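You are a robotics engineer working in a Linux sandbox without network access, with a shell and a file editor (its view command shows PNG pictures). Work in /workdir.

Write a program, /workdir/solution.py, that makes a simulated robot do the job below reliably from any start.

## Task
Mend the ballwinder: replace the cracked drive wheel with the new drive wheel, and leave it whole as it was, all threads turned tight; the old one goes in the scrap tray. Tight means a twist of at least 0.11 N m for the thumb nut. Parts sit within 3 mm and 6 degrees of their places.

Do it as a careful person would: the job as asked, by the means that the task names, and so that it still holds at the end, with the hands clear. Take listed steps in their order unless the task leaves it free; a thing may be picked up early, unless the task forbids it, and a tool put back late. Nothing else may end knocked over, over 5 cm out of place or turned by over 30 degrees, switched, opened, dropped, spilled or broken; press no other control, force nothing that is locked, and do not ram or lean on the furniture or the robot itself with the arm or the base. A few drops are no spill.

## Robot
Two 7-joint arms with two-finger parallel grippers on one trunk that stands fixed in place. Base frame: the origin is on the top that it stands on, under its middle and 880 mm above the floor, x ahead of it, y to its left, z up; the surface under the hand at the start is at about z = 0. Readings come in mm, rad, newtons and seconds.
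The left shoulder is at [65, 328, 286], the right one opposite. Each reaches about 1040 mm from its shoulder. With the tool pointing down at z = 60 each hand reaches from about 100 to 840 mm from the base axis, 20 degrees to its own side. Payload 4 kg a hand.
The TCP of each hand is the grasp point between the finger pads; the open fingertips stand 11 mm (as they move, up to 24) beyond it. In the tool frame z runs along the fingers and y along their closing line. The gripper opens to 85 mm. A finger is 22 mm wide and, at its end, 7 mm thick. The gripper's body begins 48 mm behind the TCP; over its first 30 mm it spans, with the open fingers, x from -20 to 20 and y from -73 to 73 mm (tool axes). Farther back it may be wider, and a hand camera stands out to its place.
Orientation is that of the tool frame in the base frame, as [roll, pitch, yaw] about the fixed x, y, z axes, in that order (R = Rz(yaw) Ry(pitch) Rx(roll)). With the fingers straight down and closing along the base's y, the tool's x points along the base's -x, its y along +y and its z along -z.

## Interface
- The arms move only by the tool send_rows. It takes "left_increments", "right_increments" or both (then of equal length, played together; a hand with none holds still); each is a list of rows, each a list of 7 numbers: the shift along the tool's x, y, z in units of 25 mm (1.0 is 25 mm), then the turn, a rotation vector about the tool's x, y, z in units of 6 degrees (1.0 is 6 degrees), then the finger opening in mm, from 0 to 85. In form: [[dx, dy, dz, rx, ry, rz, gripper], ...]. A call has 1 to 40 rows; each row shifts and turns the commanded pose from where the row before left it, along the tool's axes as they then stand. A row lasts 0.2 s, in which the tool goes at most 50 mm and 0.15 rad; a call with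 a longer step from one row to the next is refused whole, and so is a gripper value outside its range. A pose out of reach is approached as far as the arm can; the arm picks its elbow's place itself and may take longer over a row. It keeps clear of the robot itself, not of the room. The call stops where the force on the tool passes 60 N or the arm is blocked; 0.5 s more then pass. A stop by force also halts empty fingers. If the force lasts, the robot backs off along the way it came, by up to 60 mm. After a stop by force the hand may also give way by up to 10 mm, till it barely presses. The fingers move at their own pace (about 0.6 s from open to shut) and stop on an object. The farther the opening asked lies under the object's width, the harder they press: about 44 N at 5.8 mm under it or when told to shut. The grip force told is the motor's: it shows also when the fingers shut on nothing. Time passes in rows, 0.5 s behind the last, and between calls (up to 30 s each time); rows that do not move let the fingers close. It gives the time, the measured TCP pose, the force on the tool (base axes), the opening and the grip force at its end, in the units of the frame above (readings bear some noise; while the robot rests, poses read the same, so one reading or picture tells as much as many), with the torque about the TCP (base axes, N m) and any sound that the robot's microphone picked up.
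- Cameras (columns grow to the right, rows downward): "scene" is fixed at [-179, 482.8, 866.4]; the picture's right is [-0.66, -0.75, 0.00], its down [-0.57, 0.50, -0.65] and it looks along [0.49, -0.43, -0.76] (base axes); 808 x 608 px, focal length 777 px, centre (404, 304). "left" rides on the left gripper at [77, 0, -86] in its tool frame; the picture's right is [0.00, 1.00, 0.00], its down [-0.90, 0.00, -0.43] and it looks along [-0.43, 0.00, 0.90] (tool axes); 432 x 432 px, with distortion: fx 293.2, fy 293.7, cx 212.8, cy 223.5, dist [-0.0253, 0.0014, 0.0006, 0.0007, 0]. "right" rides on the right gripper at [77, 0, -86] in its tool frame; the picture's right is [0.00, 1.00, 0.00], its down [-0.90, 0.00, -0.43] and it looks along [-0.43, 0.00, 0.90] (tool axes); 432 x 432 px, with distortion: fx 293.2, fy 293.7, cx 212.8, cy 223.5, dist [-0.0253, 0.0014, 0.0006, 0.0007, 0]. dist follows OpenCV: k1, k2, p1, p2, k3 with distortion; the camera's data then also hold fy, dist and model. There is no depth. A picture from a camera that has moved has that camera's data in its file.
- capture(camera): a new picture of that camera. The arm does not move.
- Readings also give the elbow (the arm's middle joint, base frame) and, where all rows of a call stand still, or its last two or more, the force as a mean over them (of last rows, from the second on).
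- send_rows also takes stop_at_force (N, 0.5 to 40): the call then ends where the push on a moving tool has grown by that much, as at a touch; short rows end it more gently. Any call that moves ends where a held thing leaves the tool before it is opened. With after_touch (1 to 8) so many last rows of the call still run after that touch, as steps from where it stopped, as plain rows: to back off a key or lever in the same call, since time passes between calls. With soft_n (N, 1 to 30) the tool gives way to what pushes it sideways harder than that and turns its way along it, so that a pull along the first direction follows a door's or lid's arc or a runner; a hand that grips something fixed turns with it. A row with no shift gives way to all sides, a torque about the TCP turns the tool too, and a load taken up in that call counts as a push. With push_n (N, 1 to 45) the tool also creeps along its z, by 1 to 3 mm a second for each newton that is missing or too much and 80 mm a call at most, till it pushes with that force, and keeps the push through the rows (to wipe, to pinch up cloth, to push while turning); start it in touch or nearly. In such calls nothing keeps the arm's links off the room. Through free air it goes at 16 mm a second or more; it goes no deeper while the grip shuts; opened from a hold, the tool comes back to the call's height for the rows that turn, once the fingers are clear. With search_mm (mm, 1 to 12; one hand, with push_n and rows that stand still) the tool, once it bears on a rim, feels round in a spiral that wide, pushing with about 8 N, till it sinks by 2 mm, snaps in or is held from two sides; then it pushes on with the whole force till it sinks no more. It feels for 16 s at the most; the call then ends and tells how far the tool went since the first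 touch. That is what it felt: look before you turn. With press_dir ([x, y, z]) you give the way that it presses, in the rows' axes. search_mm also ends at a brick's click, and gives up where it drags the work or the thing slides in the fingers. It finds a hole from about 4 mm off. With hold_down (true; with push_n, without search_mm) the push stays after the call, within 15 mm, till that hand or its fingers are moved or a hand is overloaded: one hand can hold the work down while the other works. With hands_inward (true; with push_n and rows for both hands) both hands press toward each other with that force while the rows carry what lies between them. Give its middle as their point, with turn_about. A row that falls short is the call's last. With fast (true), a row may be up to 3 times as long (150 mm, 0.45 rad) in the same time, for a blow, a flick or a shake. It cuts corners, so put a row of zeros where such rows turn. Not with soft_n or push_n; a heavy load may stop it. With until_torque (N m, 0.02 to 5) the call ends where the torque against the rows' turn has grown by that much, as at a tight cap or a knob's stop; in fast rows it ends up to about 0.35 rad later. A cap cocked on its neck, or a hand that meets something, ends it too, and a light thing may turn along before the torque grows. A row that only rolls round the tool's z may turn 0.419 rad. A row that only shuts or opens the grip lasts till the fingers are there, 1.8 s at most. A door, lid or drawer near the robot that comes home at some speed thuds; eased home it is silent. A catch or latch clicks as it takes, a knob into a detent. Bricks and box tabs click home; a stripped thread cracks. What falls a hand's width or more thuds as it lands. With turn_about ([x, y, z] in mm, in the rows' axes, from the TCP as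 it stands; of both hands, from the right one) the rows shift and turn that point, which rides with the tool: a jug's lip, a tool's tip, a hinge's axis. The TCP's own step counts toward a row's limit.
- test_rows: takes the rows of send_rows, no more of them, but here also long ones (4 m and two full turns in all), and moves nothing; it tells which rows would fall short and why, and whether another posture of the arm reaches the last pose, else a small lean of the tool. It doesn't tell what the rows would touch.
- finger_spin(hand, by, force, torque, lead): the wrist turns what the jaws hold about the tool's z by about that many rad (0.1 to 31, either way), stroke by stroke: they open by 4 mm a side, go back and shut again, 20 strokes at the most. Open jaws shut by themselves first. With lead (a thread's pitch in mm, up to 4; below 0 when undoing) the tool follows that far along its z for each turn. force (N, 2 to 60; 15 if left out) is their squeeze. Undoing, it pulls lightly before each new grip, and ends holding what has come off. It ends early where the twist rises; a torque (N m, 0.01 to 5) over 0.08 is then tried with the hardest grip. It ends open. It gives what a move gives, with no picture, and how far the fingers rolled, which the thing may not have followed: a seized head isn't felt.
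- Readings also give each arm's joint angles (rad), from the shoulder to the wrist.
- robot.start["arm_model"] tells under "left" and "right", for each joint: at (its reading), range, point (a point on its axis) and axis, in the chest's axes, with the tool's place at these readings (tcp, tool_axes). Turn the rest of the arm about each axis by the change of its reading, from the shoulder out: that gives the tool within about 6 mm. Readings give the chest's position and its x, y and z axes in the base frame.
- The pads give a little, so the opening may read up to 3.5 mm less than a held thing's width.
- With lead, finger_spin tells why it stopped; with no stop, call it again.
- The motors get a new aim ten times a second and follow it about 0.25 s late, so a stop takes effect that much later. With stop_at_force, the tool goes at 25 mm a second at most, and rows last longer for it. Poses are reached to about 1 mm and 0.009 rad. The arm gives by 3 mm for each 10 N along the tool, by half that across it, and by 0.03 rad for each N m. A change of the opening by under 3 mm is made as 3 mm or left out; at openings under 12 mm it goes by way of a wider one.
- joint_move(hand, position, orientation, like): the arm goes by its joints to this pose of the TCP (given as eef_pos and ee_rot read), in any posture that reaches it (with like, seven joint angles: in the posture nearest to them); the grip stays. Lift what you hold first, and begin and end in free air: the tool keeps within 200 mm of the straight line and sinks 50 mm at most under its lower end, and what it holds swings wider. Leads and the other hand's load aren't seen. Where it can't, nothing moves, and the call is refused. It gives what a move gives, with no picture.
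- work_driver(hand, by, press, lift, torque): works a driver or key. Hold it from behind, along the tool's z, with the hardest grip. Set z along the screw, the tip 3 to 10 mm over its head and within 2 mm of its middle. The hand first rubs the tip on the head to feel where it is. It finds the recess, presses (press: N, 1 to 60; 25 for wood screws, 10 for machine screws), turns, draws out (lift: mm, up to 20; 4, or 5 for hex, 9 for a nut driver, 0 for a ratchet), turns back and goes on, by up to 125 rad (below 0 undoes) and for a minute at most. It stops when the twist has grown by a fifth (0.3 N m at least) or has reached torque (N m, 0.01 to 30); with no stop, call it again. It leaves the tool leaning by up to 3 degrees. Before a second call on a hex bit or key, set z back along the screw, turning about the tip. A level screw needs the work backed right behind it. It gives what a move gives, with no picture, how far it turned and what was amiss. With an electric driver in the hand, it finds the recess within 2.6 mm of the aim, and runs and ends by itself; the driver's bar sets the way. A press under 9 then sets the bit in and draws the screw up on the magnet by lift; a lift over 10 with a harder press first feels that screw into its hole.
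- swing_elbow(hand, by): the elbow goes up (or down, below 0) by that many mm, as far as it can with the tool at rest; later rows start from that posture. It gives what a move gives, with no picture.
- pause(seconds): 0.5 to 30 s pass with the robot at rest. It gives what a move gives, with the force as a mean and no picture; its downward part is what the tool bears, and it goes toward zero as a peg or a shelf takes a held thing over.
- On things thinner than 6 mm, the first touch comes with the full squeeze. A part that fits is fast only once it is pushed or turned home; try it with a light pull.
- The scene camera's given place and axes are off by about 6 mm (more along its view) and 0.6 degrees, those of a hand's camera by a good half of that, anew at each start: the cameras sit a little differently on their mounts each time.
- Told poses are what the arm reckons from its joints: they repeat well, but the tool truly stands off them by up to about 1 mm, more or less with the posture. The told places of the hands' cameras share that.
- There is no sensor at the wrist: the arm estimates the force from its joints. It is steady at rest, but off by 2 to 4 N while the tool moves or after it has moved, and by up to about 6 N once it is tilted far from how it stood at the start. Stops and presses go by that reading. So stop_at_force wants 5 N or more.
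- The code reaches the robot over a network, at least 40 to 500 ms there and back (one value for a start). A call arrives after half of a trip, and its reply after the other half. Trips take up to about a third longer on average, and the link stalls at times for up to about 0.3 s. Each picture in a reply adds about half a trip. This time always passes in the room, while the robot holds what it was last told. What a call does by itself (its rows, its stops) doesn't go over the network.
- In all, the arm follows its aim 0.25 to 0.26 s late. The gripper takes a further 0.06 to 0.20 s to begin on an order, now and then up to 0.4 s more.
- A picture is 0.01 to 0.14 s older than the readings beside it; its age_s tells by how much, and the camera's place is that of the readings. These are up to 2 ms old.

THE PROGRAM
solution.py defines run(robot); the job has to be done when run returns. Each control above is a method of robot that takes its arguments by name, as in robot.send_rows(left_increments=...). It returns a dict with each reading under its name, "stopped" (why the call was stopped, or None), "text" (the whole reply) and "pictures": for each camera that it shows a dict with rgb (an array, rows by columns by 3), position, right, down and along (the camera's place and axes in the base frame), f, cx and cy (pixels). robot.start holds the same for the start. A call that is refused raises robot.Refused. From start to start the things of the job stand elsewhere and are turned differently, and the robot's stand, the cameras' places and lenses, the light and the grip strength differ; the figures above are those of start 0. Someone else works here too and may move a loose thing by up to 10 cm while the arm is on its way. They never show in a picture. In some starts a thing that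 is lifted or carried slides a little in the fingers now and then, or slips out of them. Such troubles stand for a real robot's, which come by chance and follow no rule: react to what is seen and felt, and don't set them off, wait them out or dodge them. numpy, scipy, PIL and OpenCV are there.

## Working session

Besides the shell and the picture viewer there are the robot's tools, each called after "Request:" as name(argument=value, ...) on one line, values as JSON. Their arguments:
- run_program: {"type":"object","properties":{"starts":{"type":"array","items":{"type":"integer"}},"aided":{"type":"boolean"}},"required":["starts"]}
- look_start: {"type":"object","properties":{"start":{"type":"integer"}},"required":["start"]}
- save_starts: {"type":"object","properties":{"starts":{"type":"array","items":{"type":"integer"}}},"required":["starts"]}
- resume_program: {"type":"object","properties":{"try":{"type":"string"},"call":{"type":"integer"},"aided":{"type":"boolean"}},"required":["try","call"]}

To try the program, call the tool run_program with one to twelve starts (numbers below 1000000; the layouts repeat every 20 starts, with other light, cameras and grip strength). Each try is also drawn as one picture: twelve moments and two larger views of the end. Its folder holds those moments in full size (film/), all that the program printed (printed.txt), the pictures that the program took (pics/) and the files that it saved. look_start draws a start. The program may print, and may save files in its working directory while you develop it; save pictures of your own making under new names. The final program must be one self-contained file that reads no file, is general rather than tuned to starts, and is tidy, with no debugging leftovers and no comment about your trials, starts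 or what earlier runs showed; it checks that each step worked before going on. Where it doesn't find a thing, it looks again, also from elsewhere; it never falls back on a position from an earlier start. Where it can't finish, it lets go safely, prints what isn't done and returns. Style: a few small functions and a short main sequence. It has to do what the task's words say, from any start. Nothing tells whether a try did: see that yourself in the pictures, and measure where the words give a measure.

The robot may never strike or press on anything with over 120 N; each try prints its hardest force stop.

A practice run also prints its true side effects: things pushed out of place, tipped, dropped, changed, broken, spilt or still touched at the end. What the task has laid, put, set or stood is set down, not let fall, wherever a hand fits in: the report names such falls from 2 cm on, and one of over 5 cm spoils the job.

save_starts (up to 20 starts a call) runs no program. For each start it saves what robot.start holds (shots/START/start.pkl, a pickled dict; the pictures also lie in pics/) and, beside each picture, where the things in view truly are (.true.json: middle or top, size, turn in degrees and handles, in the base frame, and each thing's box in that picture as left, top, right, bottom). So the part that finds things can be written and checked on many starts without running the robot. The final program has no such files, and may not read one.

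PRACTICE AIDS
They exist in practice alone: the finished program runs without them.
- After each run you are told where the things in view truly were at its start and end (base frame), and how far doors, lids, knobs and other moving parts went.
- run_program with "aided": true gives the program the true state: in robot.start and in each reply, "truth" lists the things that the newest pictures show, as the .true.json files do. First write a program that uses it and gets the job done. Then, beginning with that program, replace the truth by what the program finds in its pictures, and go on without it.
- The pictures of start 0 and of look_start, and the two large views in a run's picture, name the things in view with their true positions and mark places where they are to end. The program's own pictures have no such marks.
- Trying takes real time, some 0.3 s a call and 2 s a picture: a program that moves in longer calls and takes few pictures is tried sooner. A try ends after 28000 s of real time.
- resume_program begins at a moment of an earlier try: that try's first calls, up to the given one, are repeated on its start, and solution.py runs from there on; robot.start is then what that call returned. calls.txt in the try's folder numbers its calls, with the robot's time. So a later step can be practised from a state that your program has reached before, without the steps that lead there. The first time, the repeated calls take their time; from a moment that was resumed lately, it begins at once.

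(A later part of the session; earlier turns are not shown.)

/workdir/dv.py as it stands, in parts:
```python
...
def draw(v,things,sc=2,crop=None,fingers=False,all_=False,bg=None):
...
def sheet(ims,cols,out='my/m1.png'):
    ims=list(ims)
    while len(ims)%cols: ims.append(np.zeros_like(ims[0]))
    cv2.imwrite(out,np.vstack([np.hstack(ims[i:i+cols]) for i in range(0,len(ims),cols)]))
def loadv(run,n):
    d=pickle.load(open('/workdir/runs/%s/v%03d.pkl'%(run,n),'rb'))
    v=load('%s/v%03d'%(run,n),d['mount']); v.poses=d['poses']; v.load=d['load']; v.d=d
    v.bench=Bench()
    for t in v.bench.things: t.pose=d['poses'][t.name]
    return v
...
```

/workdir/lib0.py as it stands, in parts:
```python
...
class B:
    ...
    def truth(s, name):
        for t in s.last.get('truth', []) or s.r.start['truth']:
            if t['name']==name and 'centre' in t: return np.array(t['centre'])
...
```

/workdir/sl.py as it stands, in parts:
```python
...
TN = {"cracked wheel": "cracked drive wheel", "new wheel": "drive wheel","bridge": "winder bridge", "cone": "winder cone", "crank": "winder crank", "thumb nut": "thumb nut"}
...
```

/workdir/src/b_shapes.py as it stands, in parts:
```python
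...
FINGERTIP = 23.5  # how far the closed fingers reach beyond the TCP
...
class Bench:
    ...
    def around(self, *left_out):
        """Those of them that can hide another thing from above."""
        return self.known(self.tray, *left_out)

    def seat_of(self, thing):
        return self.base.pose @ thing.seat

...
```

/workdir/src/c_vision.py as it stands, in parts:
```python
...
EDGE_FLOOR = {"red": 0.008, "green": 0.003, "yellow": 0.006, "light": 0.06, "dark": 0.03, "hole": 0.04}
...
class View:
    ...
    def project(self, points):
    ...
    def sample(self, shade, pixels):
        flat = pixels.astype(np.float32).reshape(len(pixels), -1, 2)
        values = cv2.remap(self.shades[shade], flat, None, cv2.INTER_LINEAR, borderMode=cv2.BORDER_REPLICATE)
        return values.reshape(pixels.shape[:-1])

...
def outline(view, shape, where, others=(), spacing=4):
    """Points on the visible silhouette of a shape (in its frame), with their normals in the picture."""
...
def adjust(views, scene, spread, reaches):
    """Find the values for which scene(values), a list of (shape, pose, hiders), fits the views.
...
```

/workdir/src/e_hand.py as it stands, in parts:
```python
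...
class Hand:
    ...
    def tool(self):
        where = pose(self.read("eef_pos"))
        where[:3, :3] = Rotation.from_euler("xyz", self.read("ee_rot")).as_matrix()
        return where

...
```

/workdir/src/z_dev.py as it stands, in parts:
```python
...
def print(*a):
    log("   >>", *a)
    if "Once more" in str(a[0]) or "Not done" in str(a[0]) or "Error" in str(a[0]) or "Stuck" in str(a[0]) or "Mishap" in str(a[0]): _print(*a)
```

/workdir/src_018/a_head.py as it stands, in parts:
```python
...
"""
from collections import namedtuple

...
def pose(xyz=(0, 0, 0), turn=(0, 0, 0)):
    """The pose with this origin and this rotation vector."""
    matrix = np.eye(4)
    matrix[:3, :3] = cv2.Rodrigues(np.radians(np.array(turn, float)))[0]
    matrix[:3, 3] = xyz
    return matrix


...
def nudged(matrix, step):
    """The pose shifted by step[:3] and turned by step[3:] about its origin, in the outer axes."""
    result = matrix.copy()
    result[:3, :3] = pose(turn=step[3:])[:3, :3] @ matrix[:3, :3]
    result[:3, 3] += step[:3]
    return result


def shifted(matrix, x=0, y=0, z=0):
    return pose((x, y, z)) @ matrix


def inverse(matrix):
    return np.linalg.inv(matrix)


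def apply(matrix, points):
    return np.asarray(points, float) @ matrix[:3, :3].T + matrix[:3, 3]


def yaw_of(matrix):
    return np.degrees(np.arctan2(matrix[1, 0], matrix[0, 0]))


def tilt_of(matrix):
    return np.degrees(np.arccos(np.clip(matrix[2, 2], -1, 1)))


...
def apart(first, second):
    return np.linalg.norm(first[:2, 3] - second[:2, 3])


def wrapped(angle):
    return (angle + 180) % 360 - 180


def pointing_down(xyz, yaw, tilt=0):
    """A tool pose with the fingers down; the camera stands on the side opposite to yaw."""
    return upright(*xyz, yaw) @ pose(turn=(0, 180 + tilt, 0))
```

Request:
run_program(starts=[102,103,104,105,106,108], aided=true)

```text
start 102: the program ran to its end; ended at 641 s after 401 calls; force stops 0; side effects: none; picture: runs/019_start102/film.png
truly, at the start (base frame, mm): drive wheel middle [348.0, 255.0, 25.0], turned -34.0 degrees; winder bridge middle [254.0, -32.0, 69.0], turned -90.0 degrees; winder crank middle [246.0, -86.0, 99.0], turned -120.0 degrees; winder cone middle [254.0, 7.0, 119.0], turned -90.0 degrees; thumb nut middle [254.0, -70.0, 99.0], turned -90.0 degrees; cracked drive wheel middle [254.0, -70.0, 51.0], turned -90.0 degrees; scrap tray top [360.0, -355.0, 16.0], turned -90.0 degrees; ballwinder base middle [254.0, -35.0, 71.0], turned -90.0 degrees; winder repair board middle [320.0, -35.0, 6.0], turned -90.0 degrees; leaflet middle [580.0, -178.0, 133.0], turned -90.0 degrees; paste dauber middle [500.0, 220.0, 30.0], turned 90.0 degrees; scrap tray middle [360.0, -355.0, 25.0], turned -90.0 degrees; paste pot middle [510.0, 300.0, 15.0], turned -90.0 degrees
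truly, at the end (base frame, mm): drive wheel middle [254.0, -70.0, 51.0], turned -84.0 degrees; winder bridge middle [254.0, -31.0, 69.0], turned -90.0 degrees; winder crank middle [246.0, -86.0, 99.0], turned -120.0 degrees; winder cone middle [254.0, 7.0, 119.0], turned -90.0 degrees; thumb nut middle [254.0, -70.0, 99.0], turned 65.0 degrees; cracked drive wheel middle [360.0, -356.0, 29.0], turned -148.0 degrees; scrap tray top [360.0, -355.0, 16.0], turned -90.0 degrees; ballwinder base middle [254.0, -35.0, 71.0], turned -90.0 degrees; winder repair board middle [320.0, -35.0, 6.0], turned -90.0 degrees; leaflet middle [580.0, -178.0, 133.0], turned -90.0 degrees; scrap tray middle [360.0, -355.0, 25.0], turned -90.0 degrees; paste pot middle [510.0, 300.0, 15.0], turned -90.0 degrees; paste dauber middle [500.0, 220.0, 30.0], turned 90.0 degrees; pattern weight middle [620.0, 370.0, 23.0], turned 90.0 degrees
truly, parts that move: card embosser roller turns from 0 (shut) to 360 (open) degrees: 0 at the start, 0 to 0 on the way, 0 at the end; card embosser roller yoke slides from 0 (shut) to 4 (open) mm: 0 at the start, 0 to 0 on the way, 0 at the end; card embosser lower roller turns from 0 (shut) to 360 (open) degrees: 0 at the start, 0 to 0 on the way, 0 at the end

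start 103: the program ran to its end; ended at 584 s after 415 calls; force stops 0; side effects: none; picture: runs/019_start103/film.png
truly, at the start (base frame, mm): drive wheel middle [275.0, 257.0, 25.0], turned -153.0 degrees; winder bridge middle [254.0, 18.0, 69.0], turned -90.0 degrees; winder crank middle [246.0, -36.0, 99.0], turned -120.0 degrees; winder cone middle [254.0, 57.0, 119.0], turned -90.0 degrees; thumb nut middle [254.0, -20.0, 99.0], turned -90.0 degrees; cracked drive wheel middle [254.0, -20.0, 51.0], turned -90.0 degrees; scrap tray top [360.0, -305.0, 16.0], turned -90.0 degrees; leaflet middle [580.0, -128.0, 133.0], turned -90.0 degrees; scrap tray middle [360.0, -305.0, 25.0], turned -90.0 degrees; paste dauber middle [500.0, 270.0, 30.0], turned 90.0 degrees; yellow t-shirt middle [589.0, -437.0, 38.0], its own corners (two of the hem, then the upper outer ends) [[508.0, -446.0, 6.0], [573.0, -432.0, 6.0], [638.0, -536.0, 6.0], [532.0, -370.0, 6.0]], the middle of its top edge [669.0, -459.0, 6.0], 19% lying open; winder repair board middle [320.0, 15.0, 6.0], turned -90.0 degrees; sewing basket middle [580.0, -452.0, 45.0], turned -90.0 degrees; ballwinder base middle [254.0, 15.0, 71.0], turned -90.0 degrees; button press lever middle [842.0, -400.0, 302.0], turned to -55.0 degrees (shut -55.0, open -5.0); paste pot middle [510.0, 350.0, 15.0], turned -90.0 degrees
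truly, at the end (base frame, mm): drive wheel middle [254.0, -21.0, 51.0], turned 164.0 degrees; winder bridge middle [254.0, 18.0, 69.0], turned -90.0 degrees; winder crank middle [246.0, -36.0, 99.0], turned -119.0 degrees; winder cone middle [254.0, 57.0, 119.0], turned -89.0 degrees; thumb nut middle [254.0, -20.0, 99.0], turned 50.0 degrees; cracked drive wheel middle [360.0, -305.0, 29.0], turned -144.0 degrees; scrap tray top [360.0, -305.0, 16.0], turned -90.0 degrees; ballwinder base middle [254.0, 15.0, 71.0], turned -90.0 degrees; winder repair board middle [320.0, 15.0, 6.0], turned -90.0 degrees; leaflet middle [580.0, -128.0, 133.0], turned -90.0 degrees; scrap tray middle [360.0, -305.0, 25.0], turned -90.0 degrees; ink pad middle [299.0, 660.0, 8.0], turned -90.0 degrees; repair ticket middle [430.0, 660.0, 1.0], turned -90.0 degrees; pattern weight middle [620.0, 580.0, 23.0], turned 90.0 degrees
truly, parts that move: button press lever turns from -55 (shut) to -5 (open) degrees: -55 at the start, -55 to -55 on the way, -55 at the end; button press ram slides from 0 (shut) to 44 (open) mm: -0 at the start, -0 to -0 on the way, -0 at the end; gummed tape dispenser lever turns from 0 (shut) to 65 (open) degrees: -0 at the start, -0 to -0 on the way, -0 at the end; card embosser roller turns from 0 (shut) to 360 (open) degrees: 0 at the start, 0 to 0 on the way, 0 at the end; card embosser lower roller turns from 0 (shut) to 360 (open) degrees: 0 at the start, 0 to 0 on the way, 0 at the end

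start 104: the program ran to its end; ended at 648 s after 404 calls; force stops 0; side effects: none; picture: runs/019_start104/film.png
truly, at the start (base frame, mm): drive wheel middle [322.0, 293.0, 25.0], turned -49.0 degrees; winder bridge middle [254.0, 68.0, 69.0], turned -90.0 degrees; winder crank middle [246.0, 14.0, 99.0], turned -120.0 degrees; winder cone middle [254.0, 107.0, 119.0], turned -90.0 degrees; thumb nut middle [254.0, 30.0, 99.0], turned -90.0 degrees; cracked drive wheel middle [254.0, 30.0, 51.0], turned -90.0 degrees; scrap tray top [360.0, -255.0, 16.0], turned -90.0 degrees; leaflet middle [580.0, -78.0, 133.0], turned -90.0 degrees; scrap tray middle [360.0, -255.0, 25.0], turned -90.0 degrees; paste dauber middle [500.0, 320.0, 30.0], turned 90.0 degrees; winder repair board middle [320.0, 65.0, 6.0], turned -90.0 degrees; ballwinder base middle [254.0, 65.0, 71.0], turned -90.0 degrees; paste pot middle [510.0, 400.0, 15.0], turned -90.0 degrees; yellow t-shirt middle [589.0, -387.0, 38.0], its own corners (two of the hem, then the upper outer ends) [[508.0, -396.0, 6.0], [573.0, -382.0, 6.0], [638.0, -486.0, 6.0], [532.0, -320.0, 6.0]], the middle of its top edge [669.0, -409.0, 6.0], 19% lying open; sewing basket middle [580.0, -402.0, 45.0], turned -90.0 degrees
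truly, at the end (base frame, mm): drive wheel middle [254.0, 30.0, 51.0], turned -98.0 degrees; winder bridge middle [254.0, 69.0, 69.0], turned -90.0 degrees; winder crank middle [246.0, 14.0, 99.0], turned -119.0 degrees; winder cone middle [254.0, 107.0, 119.0], turned -89.0 degrees; thumb nut middle [254.0, 30.0, 99.0], turned 37.0 degrees; cracked drive wheel middle [361.0, -255.0, 29.0], turned -138.0 degrees; scrap tray top [360.0, -255.0, 16.0], turned -90.0 degrees; ballwinder base middle [254.0, 65.0, 71.0], turned -90.0 degrees; winder repair board middle [320.0, 65.0, 6.0], turned -90.0 degrees; leaflet middle [580.0, -78.0, 133.0], turned -90.0 degrees; scrap tray middle [360.0, -255.0, 25.0], turned -90.0 degrees; ink pad middle [299.0, 710.0, 8.0], turned -90.0 degrees; pattern weight middle [620.0, 470.0, 23.0], turned 90.0 degrees; repair ticket middle [430.0, 710.0, 1.0], turned -90.0 degrees; pattern weight middle [620.0, 550.0, 23.0], turned 90.0 degrees
truly, parts that move: card embosser roller turns from 0 (shut) to 360 (open) degrees: 0 at the start, 0 to 0 on the way, 0 at the end; card embosser roller yoke slides from 0 (shut) to 4 (open) mm: 0 at the start, 0 to 0 on the way, 0 at the end; card embosser lower roller turns from 0 (shut) to 360 (open) degrees: 0 at the start, 0 to 0 on the way, 0 at the end; card embosser crank turns from 0 (shut) to 360 (open) degrees: 0 at the start, 0 to 0 on the way, 0 at the end

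start 105: the program ran to its end; ended at 904 s after 551 calls; force stops 0; side effects: none; picture: runs/019_start105/film.png
truly, at the start (base frame, mm): drive wheel middle [233.0, 310.0, 25.0], turned 147.0 degrees; winder bridge middle [204.0, 68.0, 69.0], turned -90.0 degrees; winder crank middle [196.0, 14.0, 99.0], turned -120.0 degrees; winder cone middle [204.0, 107.0, 119.0], turned -90.0 degrees; thumb nut middle [204.0, 30.0, 99.0], turned -90.0 degrees; cracked drive wheel middle [204.0, 30.0, 51.0], turned -90.0 degrees; scrap tray top [310.0, -255.0, 16.0], turned -90.0 degrees; leaflet middle [530.0, -78.0, 133.0], turned -90.0 degrees; paste dauber middle [450.0, 320.0, 30.0], turned 90.0 degrees; paste pot middle [460.0, 400.0, 15.0], turned -90.0 degrees; pattern weight middle [570.0, 470.0, 23.0], turned 90.0 degrees; scrap tray middle [310.0, -255.0, 25.0], turned -90.0 degrees; card embosser crank middle [740.0, 288.0, 115.0], turned to 0.0 degrees (shut 0.0, open 360.0); winder repair board middle [270.0, 65.0, 6.0], turned -90.0 degrees; pattern weight middle [570.0, 550.0, 23.0], turned 90.0 degrees; card embosser pressure lever middle [777.0, 32.0, 116.0], turned to -40.0 degrees (shut -40.0, open 10.0)
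truly, at the end (base frame, mm): drive wheel middle [204.0, 30.0, 51.0], turned 89.0 degrees; winder bridge middle [204.0, 68.0, 69.0], turned -90.0 degrees; winder crank middle [195.0, 14.0, 99.0], turned -120.0 degrees; winder cone middle [204.0, 107.0, 119.0], turned -89.0 degrees; thumb nut middle [204.0, 30.0, 99.0], turned 55.0 degrees; cracked drive wheel middle [310.0, -255.0, 29.0], turned -141.0 degrees; scrap tray top [310.0, -255.0, 16.0], turned -90.0 degrees; ballwinder base middle [204.0, 65.0, 71.0], turned -90.0 degrees; winder repair board middle [270.0, 65.0, 6.0], turned -90.0 degrees; paste pot middle [460.0, 400.0, 15.0], turned -90.0 degrees; paste dauber middle [450.0, 320.0, 30.0], turned 90.0 degrees; leaflet middle [530.0, -78.0, 133.0], turned -90.0 degrees; scrap tray middle [310.0, -255.0, 25.0], turned -90.0 degrees; pattern weight middle [570.0, 470.0, 23.0], turned 90.0 degrees; pattern weight middle [570.0, 550.0, 23.0], turned 90.0 degrees
truly, parts that move: card embosser crank turns from 0 (shut) to 360 (open) degrees: 0 at the start, 0 to 0 on the way, 0 at the end; card embosser pressure lever turns from -40 (shut) to 10 (open) degrees: -40 at the start, -40 to -40 on the way, -40 at the end; card embosser roller turns from 0 (shut) to 360 (open) degrees: 0 at the start, 0 to 0 on the way, 0 at the end; card embosser lower roller turns from 0 (shut) to 360 (open) degrees: 0 at the start, 0 to 0 on the way, 0 at the end
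Once more: the fingers met something on their way down to the new wheel.
Once more: the fingers met something on their way down to the new wheel.
Once more: the fingers met something on their way down to the new wheel.
Once more: the fingers met something on their way down to the new wheel.
Once more: the fingers met something on their way down to the new wheel.
Once more: the fingers met something on their way down to the new wheel.
Once more: the bridge was not where it had been.

start 106: the program ran to its end; ended at 703 s after 447 calls; force stops 0; side effects: none; picture: runs/019_start106/film.png
truly, at the start (base frame, mm): drive wheel middle [359.0, 313.0, 25.0], turned 139.0 degrees; winder bridge middle [254.0, 68.0, 69.0], turned -90.0 degrees; winder crank middle [246.0, 14.0, 99.0], turned -120.0 degrees; winder cone middle [254.0, 107.0, 119.0], turned -90.0 degrees; thumb nut middle [254.0, 30.0, 99.0], turned -90.0 degrees; cracked drive wheel middle [254.0, 30.0, 51.0], turned -90.0 degrees; scrap tray top [360.0, -255.0, 16.0], turned -90.0 degrees; paste dauber middle [500.0, 320.0, 30.0], turned 90.0 degrees; leaflet middle [580.0, -78.0, 133.0], turned -90.0 degrees; paste pot middle [510.0, 400.0, 15.0], turned -90.0 degrees; card embosser crank middle [790.0, 288.0, 115.0], turned to 0.0 degrees (shut 0.0, open 360.0); pattern weight middle [620.0, 470.0, 23.0], turned 90.0 degrees; scrap tray middle [360.0, -255.0, 25.0], turned -90.0 degrees; winder repair board middle [320.0, 65.0, 6.0], turned -90.0 degrees; ballwinder base middle [254.0, 65.0, 71.0], turned -90.0 degrees; card embosser roller middle [790.0, 150.0, 66.0], turned to 0.0 degrees (shut 0.0, open 360.0)
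truly, at the end (base frame, mm): drive wheel middle [254.0, 30.0, 51.0], turned 90.0 degrees; winder bridge middle [254.0, 69.0, 69.0], turned -90.0 degrees; winder crank middle [246.0, 14.0, 99.0], turned -120.0 degrees; winder cone middle [254.0, 107.0, 119.0], turned -86.0 degrees; thumb nut middle [254.0, 30.0, 99.0], turned 55.0 degrees; cracked drive wheel middle [360.0, -255.0, 29.0], turned -138.0 degrees; scrap tray top [360.0, -255.0, 16.0], turned -90.0 degrees; ballwinder base middle [254.0, 65.0, 71.0], turned -90.0 degrees; winder repair board middle [320.0, 65.0, 6.0], turned -90.0 degrees; paste pot middle [510.0, 400.0, 15.0], turned -90.0 degrees; paste dauber middle [500.0, 320.0, 30.0], turned 90.0 degrees; leaflet middle [580.0, -78.0, 133.0], turned -90.0 degrees; scrap tray middle [360.0, -255.0, 25.0], turned -90.0 degrees; pattern weight middle [620.0, 470.0, 23.0], turned 90.0 degrees
truly, parts that move: card embosser crank turns from 0 (shut) to 360 (open) degrees: 0 at the start, 0 to 0 on the way, 0 at the end; card embosser roller turns from 0 (shut) to 360 (open) degrees: 0 at the start, 0 to 0 on the way, 0 at the end; card embosser lower roller turns from 0 (shut) to 360 (open) degrees: 0 at the start, 0 to 0 on the way, 0 at the end
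Once more: the bridge does not go down onto its seat.
Once more: the cone has slid in the fingers.

start 108: the program ran to its end; ended at 350 s after 221 calls; force stops 0; side effects: mend cone is still touched; picture: runs/019_start108/film.png
truly, at the start (base frame, mm): drive wheel middle [279.0, 265.0, 25.0], turned 7.0 degrees; winder bridge middle [254.0, 68.0, 69.0], turned -90.0 degrees; winder crank middle [246.0, 14.0, 99.0], turned -120.0 degrees; winder cone middle [254.0, 107.0, 119.0], turned -90.0 degrees; thumb nut middle [254.0, 30.0, 99.0], turned -90.0 degrees; cracked drive wheel middle [254.0, 30.0, 51.0], turned -90.0 degrees; scrap tray top [360.0, -255.0, 16.0], turned -90.0 degrees; paste dauber middle [500.0, 320.0, 30.0], turned 90.0 degrees; leaflet middle [580.0, -78.0, 133.0], turned -90.0 degrees; paste pot middle [510.0, 400.0, 15.0], turned -90.0 degrees; scrap tray middle [360.0, -255.0, 25.0], turned -90.0 degrees; pattern weight middle [620.0, 470.0, 23.0], turned 90.0 degrees; winder repair board middle [320.0, 65.0, 6.0], turned -90.0 degrees; card embosser crank middle [790.0, 288.0, 115.0], turned to 0.0 degrees (shut 0.0, open 360.0); ballwinder base middle [254.0, 65.0, 71.0], turned -90.0 degrees; pattern weight middle [620.0, 550.0, 23.0], turned 90.0 degrees
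truly, at the end (base frame, mm): drive wheel middle [254.0, 30.0, 51.0], turned -34.0 degrees; winder bridge middle [254.0, 68.0, 69.0], turned -90.0 degrees; winder crank middle [399.0, 15.0, 37.0], turned -91.0 degrees; winder cone middle [398.0, -131.0, 64.0], turned -80.0 degrees; thumb nut middle [399.0, -52.0, 24.0], turned 68.0 degrees; cracked drive wheel middle [360.0, -261.0, 29.0], turned -140.0 degrees; scrap tray top [359.0, -260.0, 16.0], turned -91.0 degrees; scrap tray middle [359.0, -260.0, 25.0], turned -91.0 degrees; leaflet middle [580.0, -78.0, 133.0], turned -90.0 degrees; winder repair board middle [320.0, 65.0, 6.0], turned -90.0 degrees; ballwinder base middle [254.0, 65.0, 71.0], turned -90.0 degrees; sewing basket middle [580.0, -402.0, 45.0], turned -90.0 degrees; paste pot middle [510.0, 400.0, 15.0], turned -90.0 degrees; paste dauber middle [500.0, 320.0, 30.0], turned 90.0 degrees
truly, parts that move: card embosser crank turns from 0 (shut) to 360 (open) degrees: 0 at the start, 0 to 0 on the way, 0 at the end; card embosser pressure lever turns from -40 (shut) to 10 (open) degrees: -40 at the start, -40 to -40 on the way, -40 at the end; card embosser roller turns from 0 (shut) to 360 (open) degrees: 0 at the start, 0 to 0 on the way, 0 at the end; card embosser roller yoke slides from 0 (shut) to 4 (open) mm: 0 at the start, 0 to 0 on the way, 0 at the end; card embosser lower roller turns from 0 (shut) to 360 (open) degrees: 0 at the start, 0 to 0 on the way, 0 at the end
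Once more: the cone has slid in the fingers.
Once more: the cone did not come to stand where it should.
Once more: the cone did not come to stand where it should.
Once more: the cone did not come to stand where it should.
Once more: the cone did not come to stand where it should.
Once more: the cone did not come to stand where it should.
Once more: the cone did not come to stand where it should.
Once more: the cone did not come to stand where it should.
<run_path>.Stuck: the cone could not be handled
```

```bash
cd /workdir; for s in 102 103 104 105 106 108; do echo == $s;  grep -E ">>|!!|send|likeness|screw|mean_t|find" runs/019_start$s/log.txt | grep -v -E "heard: (pop|snap)|likeness 0.[5-9]" | cut -c1-200 | sed 's/; the commanded pose.*//' | head -32; done
```

```text
== 102
  242 v020 find scrap tray err[ 1.3  1.  -0. ] yaw-0.1
  276 v026 find new wheel err[ 0.1 -1.3  0. ]
  602     send [] stopped in row 3 (right hand): the torque grew by the amount asked
  621 v053 mean_torque 0 0.30
  637 v053 mean_torque 36 0.03
  637 v053 screw_down 6.13 [ 0.4  0.4 -0.6  2.2  0.4  0.7  0.8]
== 103
  217 v020 find scrap tray err[-0.7  0.5 -0. ] yaw+0.4
  248 v026 find new wheel err[ 4.7 -3.1  0. ]
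  550     send [] stopped in row 4 (right hand): the torque grew by the amount asked
  567 v053 mean_torque 0 0.11
  581 v053 mean_torque 36 -0.17
  581 v053 screw_down 6.13 [ 0.5  0.5 -0.6  2.   0.4  0.7  0.7]
== 104
  237 v020 find scrap tray err[-0.8 -0.1 -0. ] yaw+0.3
  271 v026 find new wheel err[1.2 4.1 0. ]
  312     send [] stopped in row 5 (left hand): it sank and bears again, or is held from two sides
  606     send [] stopped in row 4 (right hand): the torque grew by the amount asked
  628 v053 mean_torque 0 0.41
  644 v053 mean_torque 36 0.07
  644 v053 screw_down 6.13 [ 0.8  0.5 -0.4  1.9  0.3  0.8  0.8]
== 105
  246 v020 find scrap tray err[-0.3  0.6 -0. ] yaw-0.1
  284 v026 find new wheel err[4.  0.8 0. ]
   >> Once more: the fingers met something on their way down to the new wheel.
   !! new wheel believed [233.  309.9  12. ] tool [241.  315.9  48.8] w 43.1 true ([233.0, 310.0, 25.0], 147.0, 0, [12.0, 38.0])
  313 v032 find base err[0.3 1.2 0.5] yaw-0.0
  317 v033 find new wheel err[ 0.7 -0.7  0. ]
   >> Once more: the fingers met something on their way down to the new wheel.
   !! new wheel believed [232.8 309.8  12. ] tool [240.9 316.7  48.7] w 42.9 true ([233.0, 310.0, 25.0], 147.0, 0, [12.0, 38.0])
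  332 v036 find base err[-0.7  0.3  0.5] yaw+0.0
  336 v037 find new wheel err[0.6 0.1 0. ]
   >> Once more: the fingers met something on their way down to the new wheel.
   !! new wheel believed [233.  309.7  12. ] tool [240.6 315.7  49. ] w 43.6 true ([233.0, 310.0, 25.0], 147.0, 0, [12.0, 38.0])
  352 v040 find base err[-1.5 -0.6  0.5] yaw+0.1
  355 v041 find new wheel err[ 0.1 -0.3  0. ]
   >> Once more: the fingers met something on their way down to the new wheel.
   !! new wheel believed [232.9 309.8  12. ] tool [240.8 316.   48.8] w 43.6 true ([233.0, 310.0, 25.0], 147.0, 0, [12.0, 38.0])
  371 v044 find base err[-0.4  0.3  0.5] yaw-0.1
  375 v045 find new wheel err[0.5 0.3 0. ]
   >> Once more: the fingers met something on their way down to the new wheel.
   !! new wheel believed [233. 310.  12.] tool [241.2 316.1  48.8] w 43.1 true ([233.0, 310.0, 25.0], 147.0, 0, [12.0, 38.0])
  390 v048 find base err[-0.5  0.6  0.5] yaw+0.1
  394 v049 find new wheel err[0.1 0.5 0. ]
   >> Once more: the fingers met something on their way down to the new wheel.
   !! new wheel believed [232.7 309.7  12. ] tool [240.4 316.2  48.7] w 42.9 true ([233.0, 310.0, 25.0], 147.0, 0, [12.0, 38.0])
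  409 v052 find base err[-1.3 -0.6  0.5] yaw+0.0
  412 v053 find new wheel err[0.5 0.2 0. ]
   >> Once more: the bridge was not where it had been.
   !! bridge believed [349.1 119.4  12. ] tool [348.3 119.   92.5] w 46.4 true ([375.0, 175.0, 17.0], -87.0, 0, [12.0, 22.0])
  459 v061 find base err[-0.3 -0.7  0.5] yaw-0.0
  462 v062 find bridge err[ 0.1 -0.3  0. ] yaw-0.5
  701     send [] stopped in row 3 (right hand): the torque grew by the amount asked
  722 v081 mean_torque 0 -0.04
== 106
  228 v020 find scrap tray err[ 0.6  0.1 -0. ] yaw+0.1
  263 v026 find new wheel err[-1.8 -0.  -0. ]
  330     send [] stopped in row 5 (right hand): it sank and bears again, or is held from two sides
   >> Once more: the bridge does not go down onto its seat.
   !! bridge believed [254.2  67.6  67.8] tool [253.9  67.4  92.7] w 31.9 true ([254.0, 68.0, 69.0], -91.0, 1, [64.0, 74.0])
  343 v041 find base err[-0.8 -0.   0.5] yaw+0.2
  346 v042 find bridge err[ 0.5 -0.8  0. ] yaw-0.4
      v051 likeness -0.01 cone err[-0.4 -0.4  2.3]
   >> Once more: the cone has slid in the fingers.
   !! cone believed [253.7 107.4 110.3] tool [253.4 107.1 175.2] w 28.3 true ([254.0, 108.0, 154.0], -86.0, 0, [108.0, 199.0])
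  405 v054 find base err[-0.3 -0.1  0.5] yaw+0.2
  408 v055 find cone err[ 0.1 -0.9  0. ]
  662     send [] stopped in row 4 (right hand): the torque grew by the amount asked
  684 v069 mean_torque 0 0.26
  700 v069 mean_torque 36 -0.02
  700 v069 screw_down 6.13 [ 0.6  0.6 -0.6  1.9  0.4  0.8  0.7]
== 108
  216 v020 find scrap tray err[-0.2  0.7 -0. ] yaw+0.2
  248 v026 find new wheel err[-3.5 -5.7  0. ]
      v043 likeness -0.00 cone err[ 1.5  9.6 16.9] TILT30
   >> Once more: the cone has slid in the fingers.
   !! cone believed [252.3 106.7 111.9] tool [252.5 106.6 177.7] w 26.4 true ([252.0, 97.0, 140.0], -84.0, 30, [84.0, 196.0])
   >> Once more: the cone did not come to stand where it should.
   !! cone believed [ 399.1 -117.    39.5] tool [ 399.  -116.4  105.3] w 26.8 true ([398.0, -128.0, 69.0], -84.0, 37, [12.0, 125.0])
   >> Once more: the cone did not come to stand where it should.
   !! cone believed [ 399.6 -116.9   37. ] tool [ 399.4 -117.   102.8] w 26.8 true ([398.0, -130.0, 66.0], -83.0, 41, [10.0, 123.0])
   >> Once more: the cone did not come to stand where it should.
   !! cone believed [ 400. -115.   35.] tool [ 399.8 -115.3  100.8] w 26.8 true ([398.0, -128.0, 65.0], -82.0, 43, [9.0, 121.0])
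   >> Once more: the cone did not come to stand where it should.
   !! cone believed [ 398.5 -117.9   36.9] tool [ 398.8 -118.   102.7] w 26.8 true ([397.0, -131.0, 67.0], -82.0, 43, [11.0, 123.0])
   >> Once more: the cone did not come to stand where it should.
   !! cone believed [ 399.5 -115.8   34.5] tool [ 399.2 -116.3  100.3] w 26.8 true ([398.0, -130.0, 65.0], -82.0, 44, [9.0, 121.0])
   >> Once more: the cone did not come to stand where it should.
   !! cone believed [ 399.5 -116.    33.6] tool [ 399.2 -115.8   99.4] w 26.8 true ([398.0, -130.0, 64.0], -81.0, 47, [9.0, 120.0])
   >> Once more: the cone did not come to stand where it should.
```

```bash
cd /workdir && grep -A12 "mean_torque" runs/019_start105/log.txt | cut -c1-120 | head -12; python3 -c "
from dv import *
ims=[]
for r,n in [('019_start108',42),('019_start108',43),('019_start108',45),('019_start108',50),('019_start106',50),('019_start106',51),('019_start105',30),('019_start105',31)]:
    v=loadv(r,n); b=v.bench
    t=b.cone if n>40 else b.new_wheel
    ims.append(draw(v,[(t.shape,t.pose,[])],1))
sheet(ims,4)"
```

```text
  722 v081 mean_torque 0 -0.04
  740 v081 mean_torque 36 0.08
  746     send [] stopped in row 3 (right hand): the torque grew by the amount asked; the commanded pose is now the meas
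  766 v081 mean_torque 0 -0.24
  784 v081 mean_torque 36 -0.00
  858     send [] stopped in row 4 (right hand): the torque grew by the amount asked; the commanded pose is now the meas
  882 v081 mean_torque 0 0.30
  900 v081 mean_torque 36 -0.15
  900 v081 screw_down 6.13 [ 0.8  0.5 -0.5  2.   0.4  0.8  0.6]
END drive wheel [204.0, 30.0, 51.0] 89.0 0 [38.0, 64.0]
END winder bridge [204.0, 68.0, 69.0] -90.0 0 [64.0, 74.0]
END winder crank [195.0, 14.0, 99.0] -120.0 3 [73.0, 126.0]
```

View /workdir/my/m1.png

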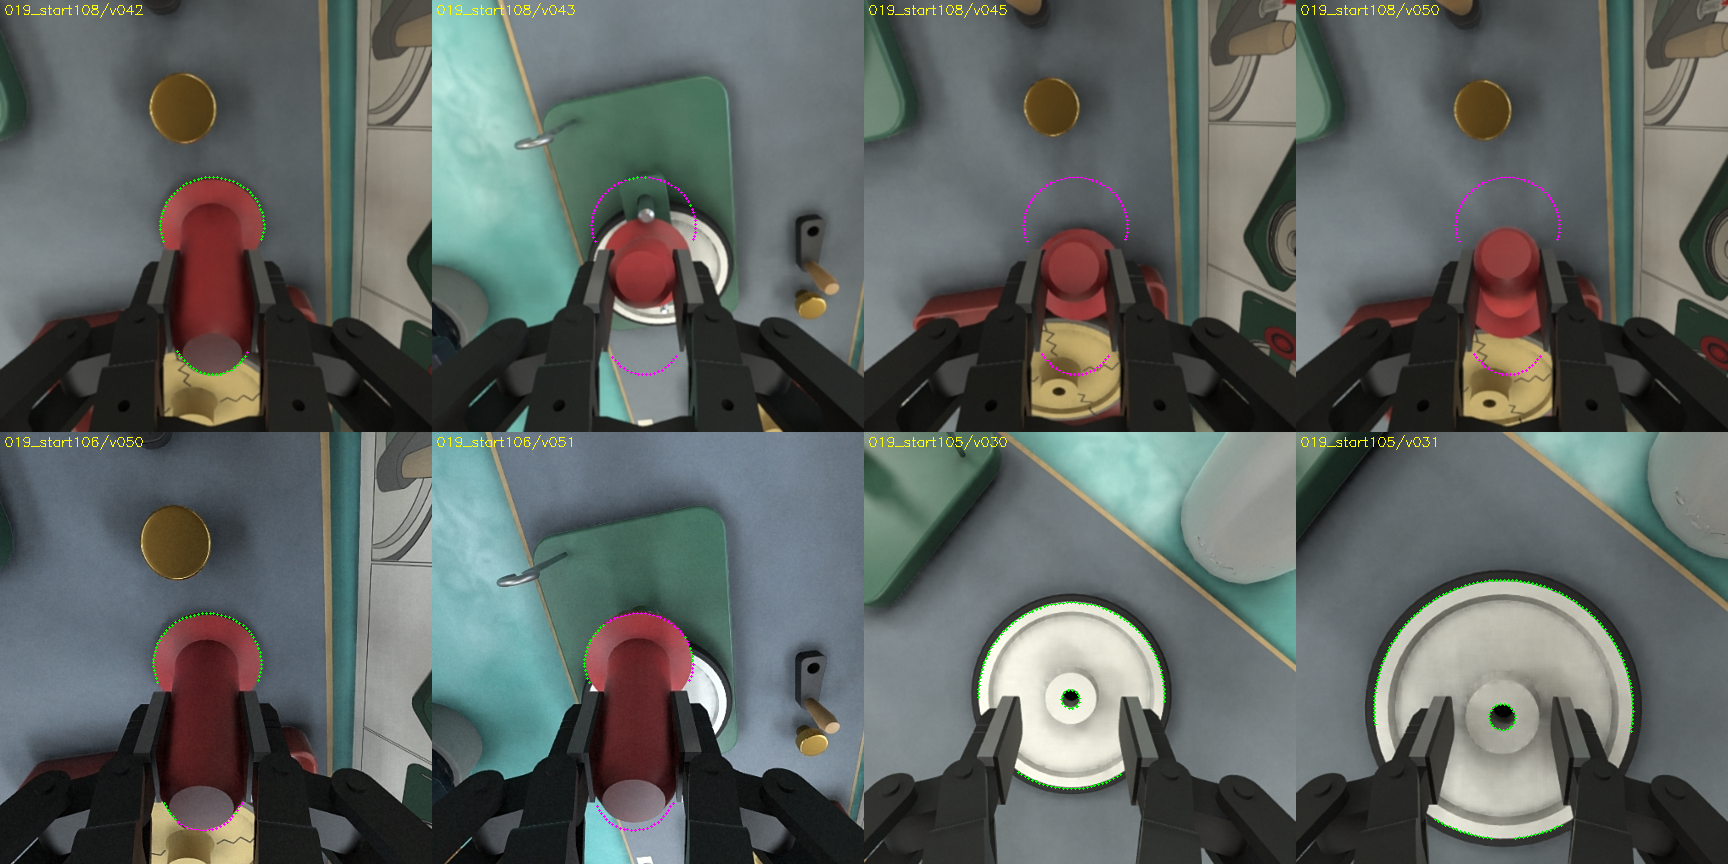

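```bash
cd /workdir && cat > src/d_find.py <<'E'
LEVEL = (6, 6, 0.01, 0.01, 0.01, 6)  # the play of a thing that stands on something level


def fit_pose(views, shape, guess, others, spread=LEVEL):
    """The pose near the guess that fits the views, and the share of the outline that is met."""
    step, share = adjust(views, lambda step: [(shape, nudged(guess, step), others)], spread, (7, 4, 2.5))
    where = nudged(guess, step)
    seen, whole = (sum(len(outline(view, shape, where, hiders).points) for view in views) for hiders in (others, ()))
    return where, share * min(1, seen / (0.4 * whole + 1))


def best_fits(view, shape, starts, offsets, others, spread=LEVEL):
    """Shift each start to where its outline has most contrast, and fit the likeliest; the best comes first."""
    hits = []
    for where in starts:
        line = outline(view, shape, where, others, spacing=7)
        if len(line.points) < 6:
            continue
        pixels = view.project(apply(where, line.points) + offsets[:, None])
        score = np.zeros(len(offsets))
        for shade in set(line.shades):
            chosen = line.shades == shade
            spots, across = pixels[:, chosen], 3 * line.normals[chosen]
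            contrast = view.sample(shade, spots - across) - view.sample(shade, spots + across)
            score += np.tanh(contrast / (10 * EDGE_FLOOR[shade])).sum(axis=1)
        hits.append((score.max() / (len(line.points) + 6), shifted(where, *offsets[score.argmax()])))
    fits = [fit_pose([view], shape, where, others, spread) for _, where in sorted(hits, key=lambda hit: -hit[0])[:5]]
    return sorted(fits, key=lambda fit: -fit[1]) + [(starts[0], 0.0)]


def search(view, shape, guess, others, radius, repeat):
    """Fits of a standing shape within the radius of the guess, turned by up to half its repeat."""
    def grid(reach, step):
        marks = np.arange(-int(reach / step), int(reach / step) + 1) * step
        return np.array([(x, y, 0) for x in marks for y in marks], float)

    turns = np.arange(-repeat / 2, repeat / 2, 6) if repeat else [0]
    starts = [nudged(guess, np.r_[tile, 0, 0, turn]) for tile in grid(radius + 31, 64) for turn in turns]
    return best_fits(view, shape, starts, grid(min(radius, 32), 4), others)


def search_fingers(view, shape, hold):
    """How a thing that has slid or swung between the pads sits in the tool frame, and how well that fits."""
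    view = copy.copy(view)
    view.tool = pointing_down((0, 0, FINGERTIP - 4), 0)
    starts = [pose(turn=(0, swing, 0)) @ view.tool @ hold for swing in range(-55, 56, 5)]
    offsets = np.array([(x, 0, -z) for x in range(-12, 13, 2) for z in range(0, 27, 2)], float)
    where, share = best_fits(view, shape, starts, offsets, (), (2, 0.3, 2, 0.01, 4, 0.01))[0]
    return inverse(view.tool) @ where, share


E
sed -i 's/^from collections import namedtuple/import copy\nfrom collections import namedtuple/' src/a_head.py
cat > sf.py <<'E'
from dv import *
from sl import TN
CEN = {"cracked wheel": (0, 0, 13), "new wheel": (0, 0, 13), "bridge": (0, 0, 5),"cone": (0, 0, 45), "crank": (16.8, 0, 25), "thumb nut": (0, 0, 11.5)}
ims=[]
for r,n in [('019_start108',43),('019_start108',45),('019_start108',47),('019_start108',50),('019_start106',51),('019_start102',43),('018_start0',59),('018_start0',60),('018_start14',60),('018_start7',60),('018_start14',66),('018_start14',74),('018_start0',25),('019_start103',38),('019_start103',33),('019_start103',51)]:
    v=loadv(r,n); t=[t for t in v.bench.things if t.name==v.load]
    if not t: print(r,n,'no load'); continue
    t=t[0]; t0=time.time()
    h,s=search_fingers(v,t.shape,inverse(v.tool)@t.pose); w=v.tool@h; tr=v.truth[TN[t.name]]
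    print(r,n,t.name,'%.2f'%s,'tilt %.0f true %d'%(tilt_of(w),tr['tilt']),apply(w,CEN[t.name])-tr['centre'],'%.1fs'%(time.time()-t0))
    ims.append(draw(v,[(t.shape,w,[])],1,crop=(215,290,140)))
sheet(ims,6)
for s in (102,103,104,105,106):
    n=len(glob.glob('runs/019_start%d/v*.pkl'%s))
    for k in (n-1,n):
        v=loadv('019_start%d'%s,k); b=v.bench; o=[]
        for t in (b.base,b.new_wheel,b.bridge,b.cone,b.crank,b.nut):
            g=b.seat_of(t) if t.seat is not None else t.pose
            w,sh=fit_pose([v],t.shape,g,b.around(t)); o.append('%s %.2f %.1f'%(t.name[:5],sh,apart(w,g))+(' %.1f'%wrapped(yaw_of(w)-yaw_of(g)) if t is b.crank else ''))
        print(s,k,' | '.join(o))
E
python3 sf.py
```

```text
019_start108 43 cone 0.62 tilt 38 true 30 [  0.05  -0.07 -10.01] 0.2s
019_start108 45 cone 0.72 tilt 39 true 37 [-0.79 -0.08 -2.44] 0.2s
019_start108 47 cone 0.91 tilt 40 true 43 [0.52 5.76 8.67] 0.2s
019_start108 50 cone 0.91 tilt 45 true 47 [-0.96  1.78  2.5 ] 0.2s
019_start106 51 cone 1.00 tilt 1 true 0 [-0.22  0.4   0.58] 0.2s
019_start102 43 cone 0.94 tilt 2 true 0 [ 0.01 -0.38 -1.03] 0.2s
018_start0 59 crank 0.79 tilt 21 true 22 [-0.5  -0.37 -0.47] 0.3s
018_start0 60 crank 0.93 tilt 18 true 21 [-1.23 -0.72 -1.77] 0.3s
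018_start14 60 crank 0.77 tilt 3 true 0 [ 0.58 -0.44 -0.79] 0.3s
018_start7 60 crank 0.74 tilt 6 true 0 [-0.76 -1.79 -0.51] 0.3s
018_start14 66 thumb nut 0.97 tilt 1 true 0 [ 0.01 -0.62 -2.79] 0.2s
018_start14 74 thumb nut 0.97 tilt 3 true 0 [ 0.7   1.13 -1.74] 0.2s
018_start0 25 bridge 0.87 tilt 1 true 1 [0.02 0.82 1.57] 0.3s
019_start103 38 bridge 0.78 tilt 1 true 0 [-0.66 -1.09 -0.7 ] 0.3s
019_start103 33 new wheel 0.88 tilt 25 true 0 [ -4.13   1.07 -26.26] 0.2s
019_start103 51 no load
102 54 base 1.00 0.7 | new w 1.00 0.9 | bridg 0.49 0.6 | cone 0.95 0.1 | crank 0.10 3.2 -14.8 | thumb 0.89 1.3
102 55 base 1.00 0.5 | new w 1.00 0.9 | bridg 0.59 0.3 | cone 1.00 0.4 | crank 0.41 6.1 3.7 | thumb 0.96 1.5
103 54 base 0.79 2.4 | new w 1.00 0.5 | bridg 0.49 0.8 | cone 0.91 0.3 | crank 0.11 1.3 -3.2 | thumb 0.90 0.8
103 55 base 0.92 2.5 | new w 1.00 0.7 | bridg 0.64 0.3 | cone 0.95 0.5 | crank 0.25 6.2 -3.3 | thumb 0.93 1.6
104 54 base 0.99 1.0 | new w 1.00 0.7 | bridg 0.59 1.0 | cone 0.87 0.7 | crank 0.10 3.3 -16.4 | thumb 0.95 0.6
104 55 base 1.00 0.5 | new w 1.00 0.5 | bridg 0.68 0.6 | cone 0.98 1.0 | crank 0.26 7.2 -2.7 | thumb 1.00 0.5
105 82 base 0.79 1.4 | new w 1.00 0.1 | bridg 0.72 0.9 | cone 0.97 0.4 | crank 0.10 2.9 -16.1 | thumb 0.90 0.7
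105 83 base 0.84 0.6 | new w 1.00 0.3 | bridg 0.71 0.6 | cone 1.00 0.5 | crank 0.28 7.6 -3.2 | thumb 0.96 1.6
106 70 base 1.00 0.3 | new w 1.00 0.3 | bridg 0.61 0.5 | cone 0.96 0.3 | crank 0.15 4.2 -2.6 | thumb 0.95 0.7
106 71 base 1.00 0.2 | new w 1.00 0.5 | bridg 0.68 0.2 | cone 1.00 0.4 | crank 0.20 4.3 -3.2 | thumb 0.97 1.2
```

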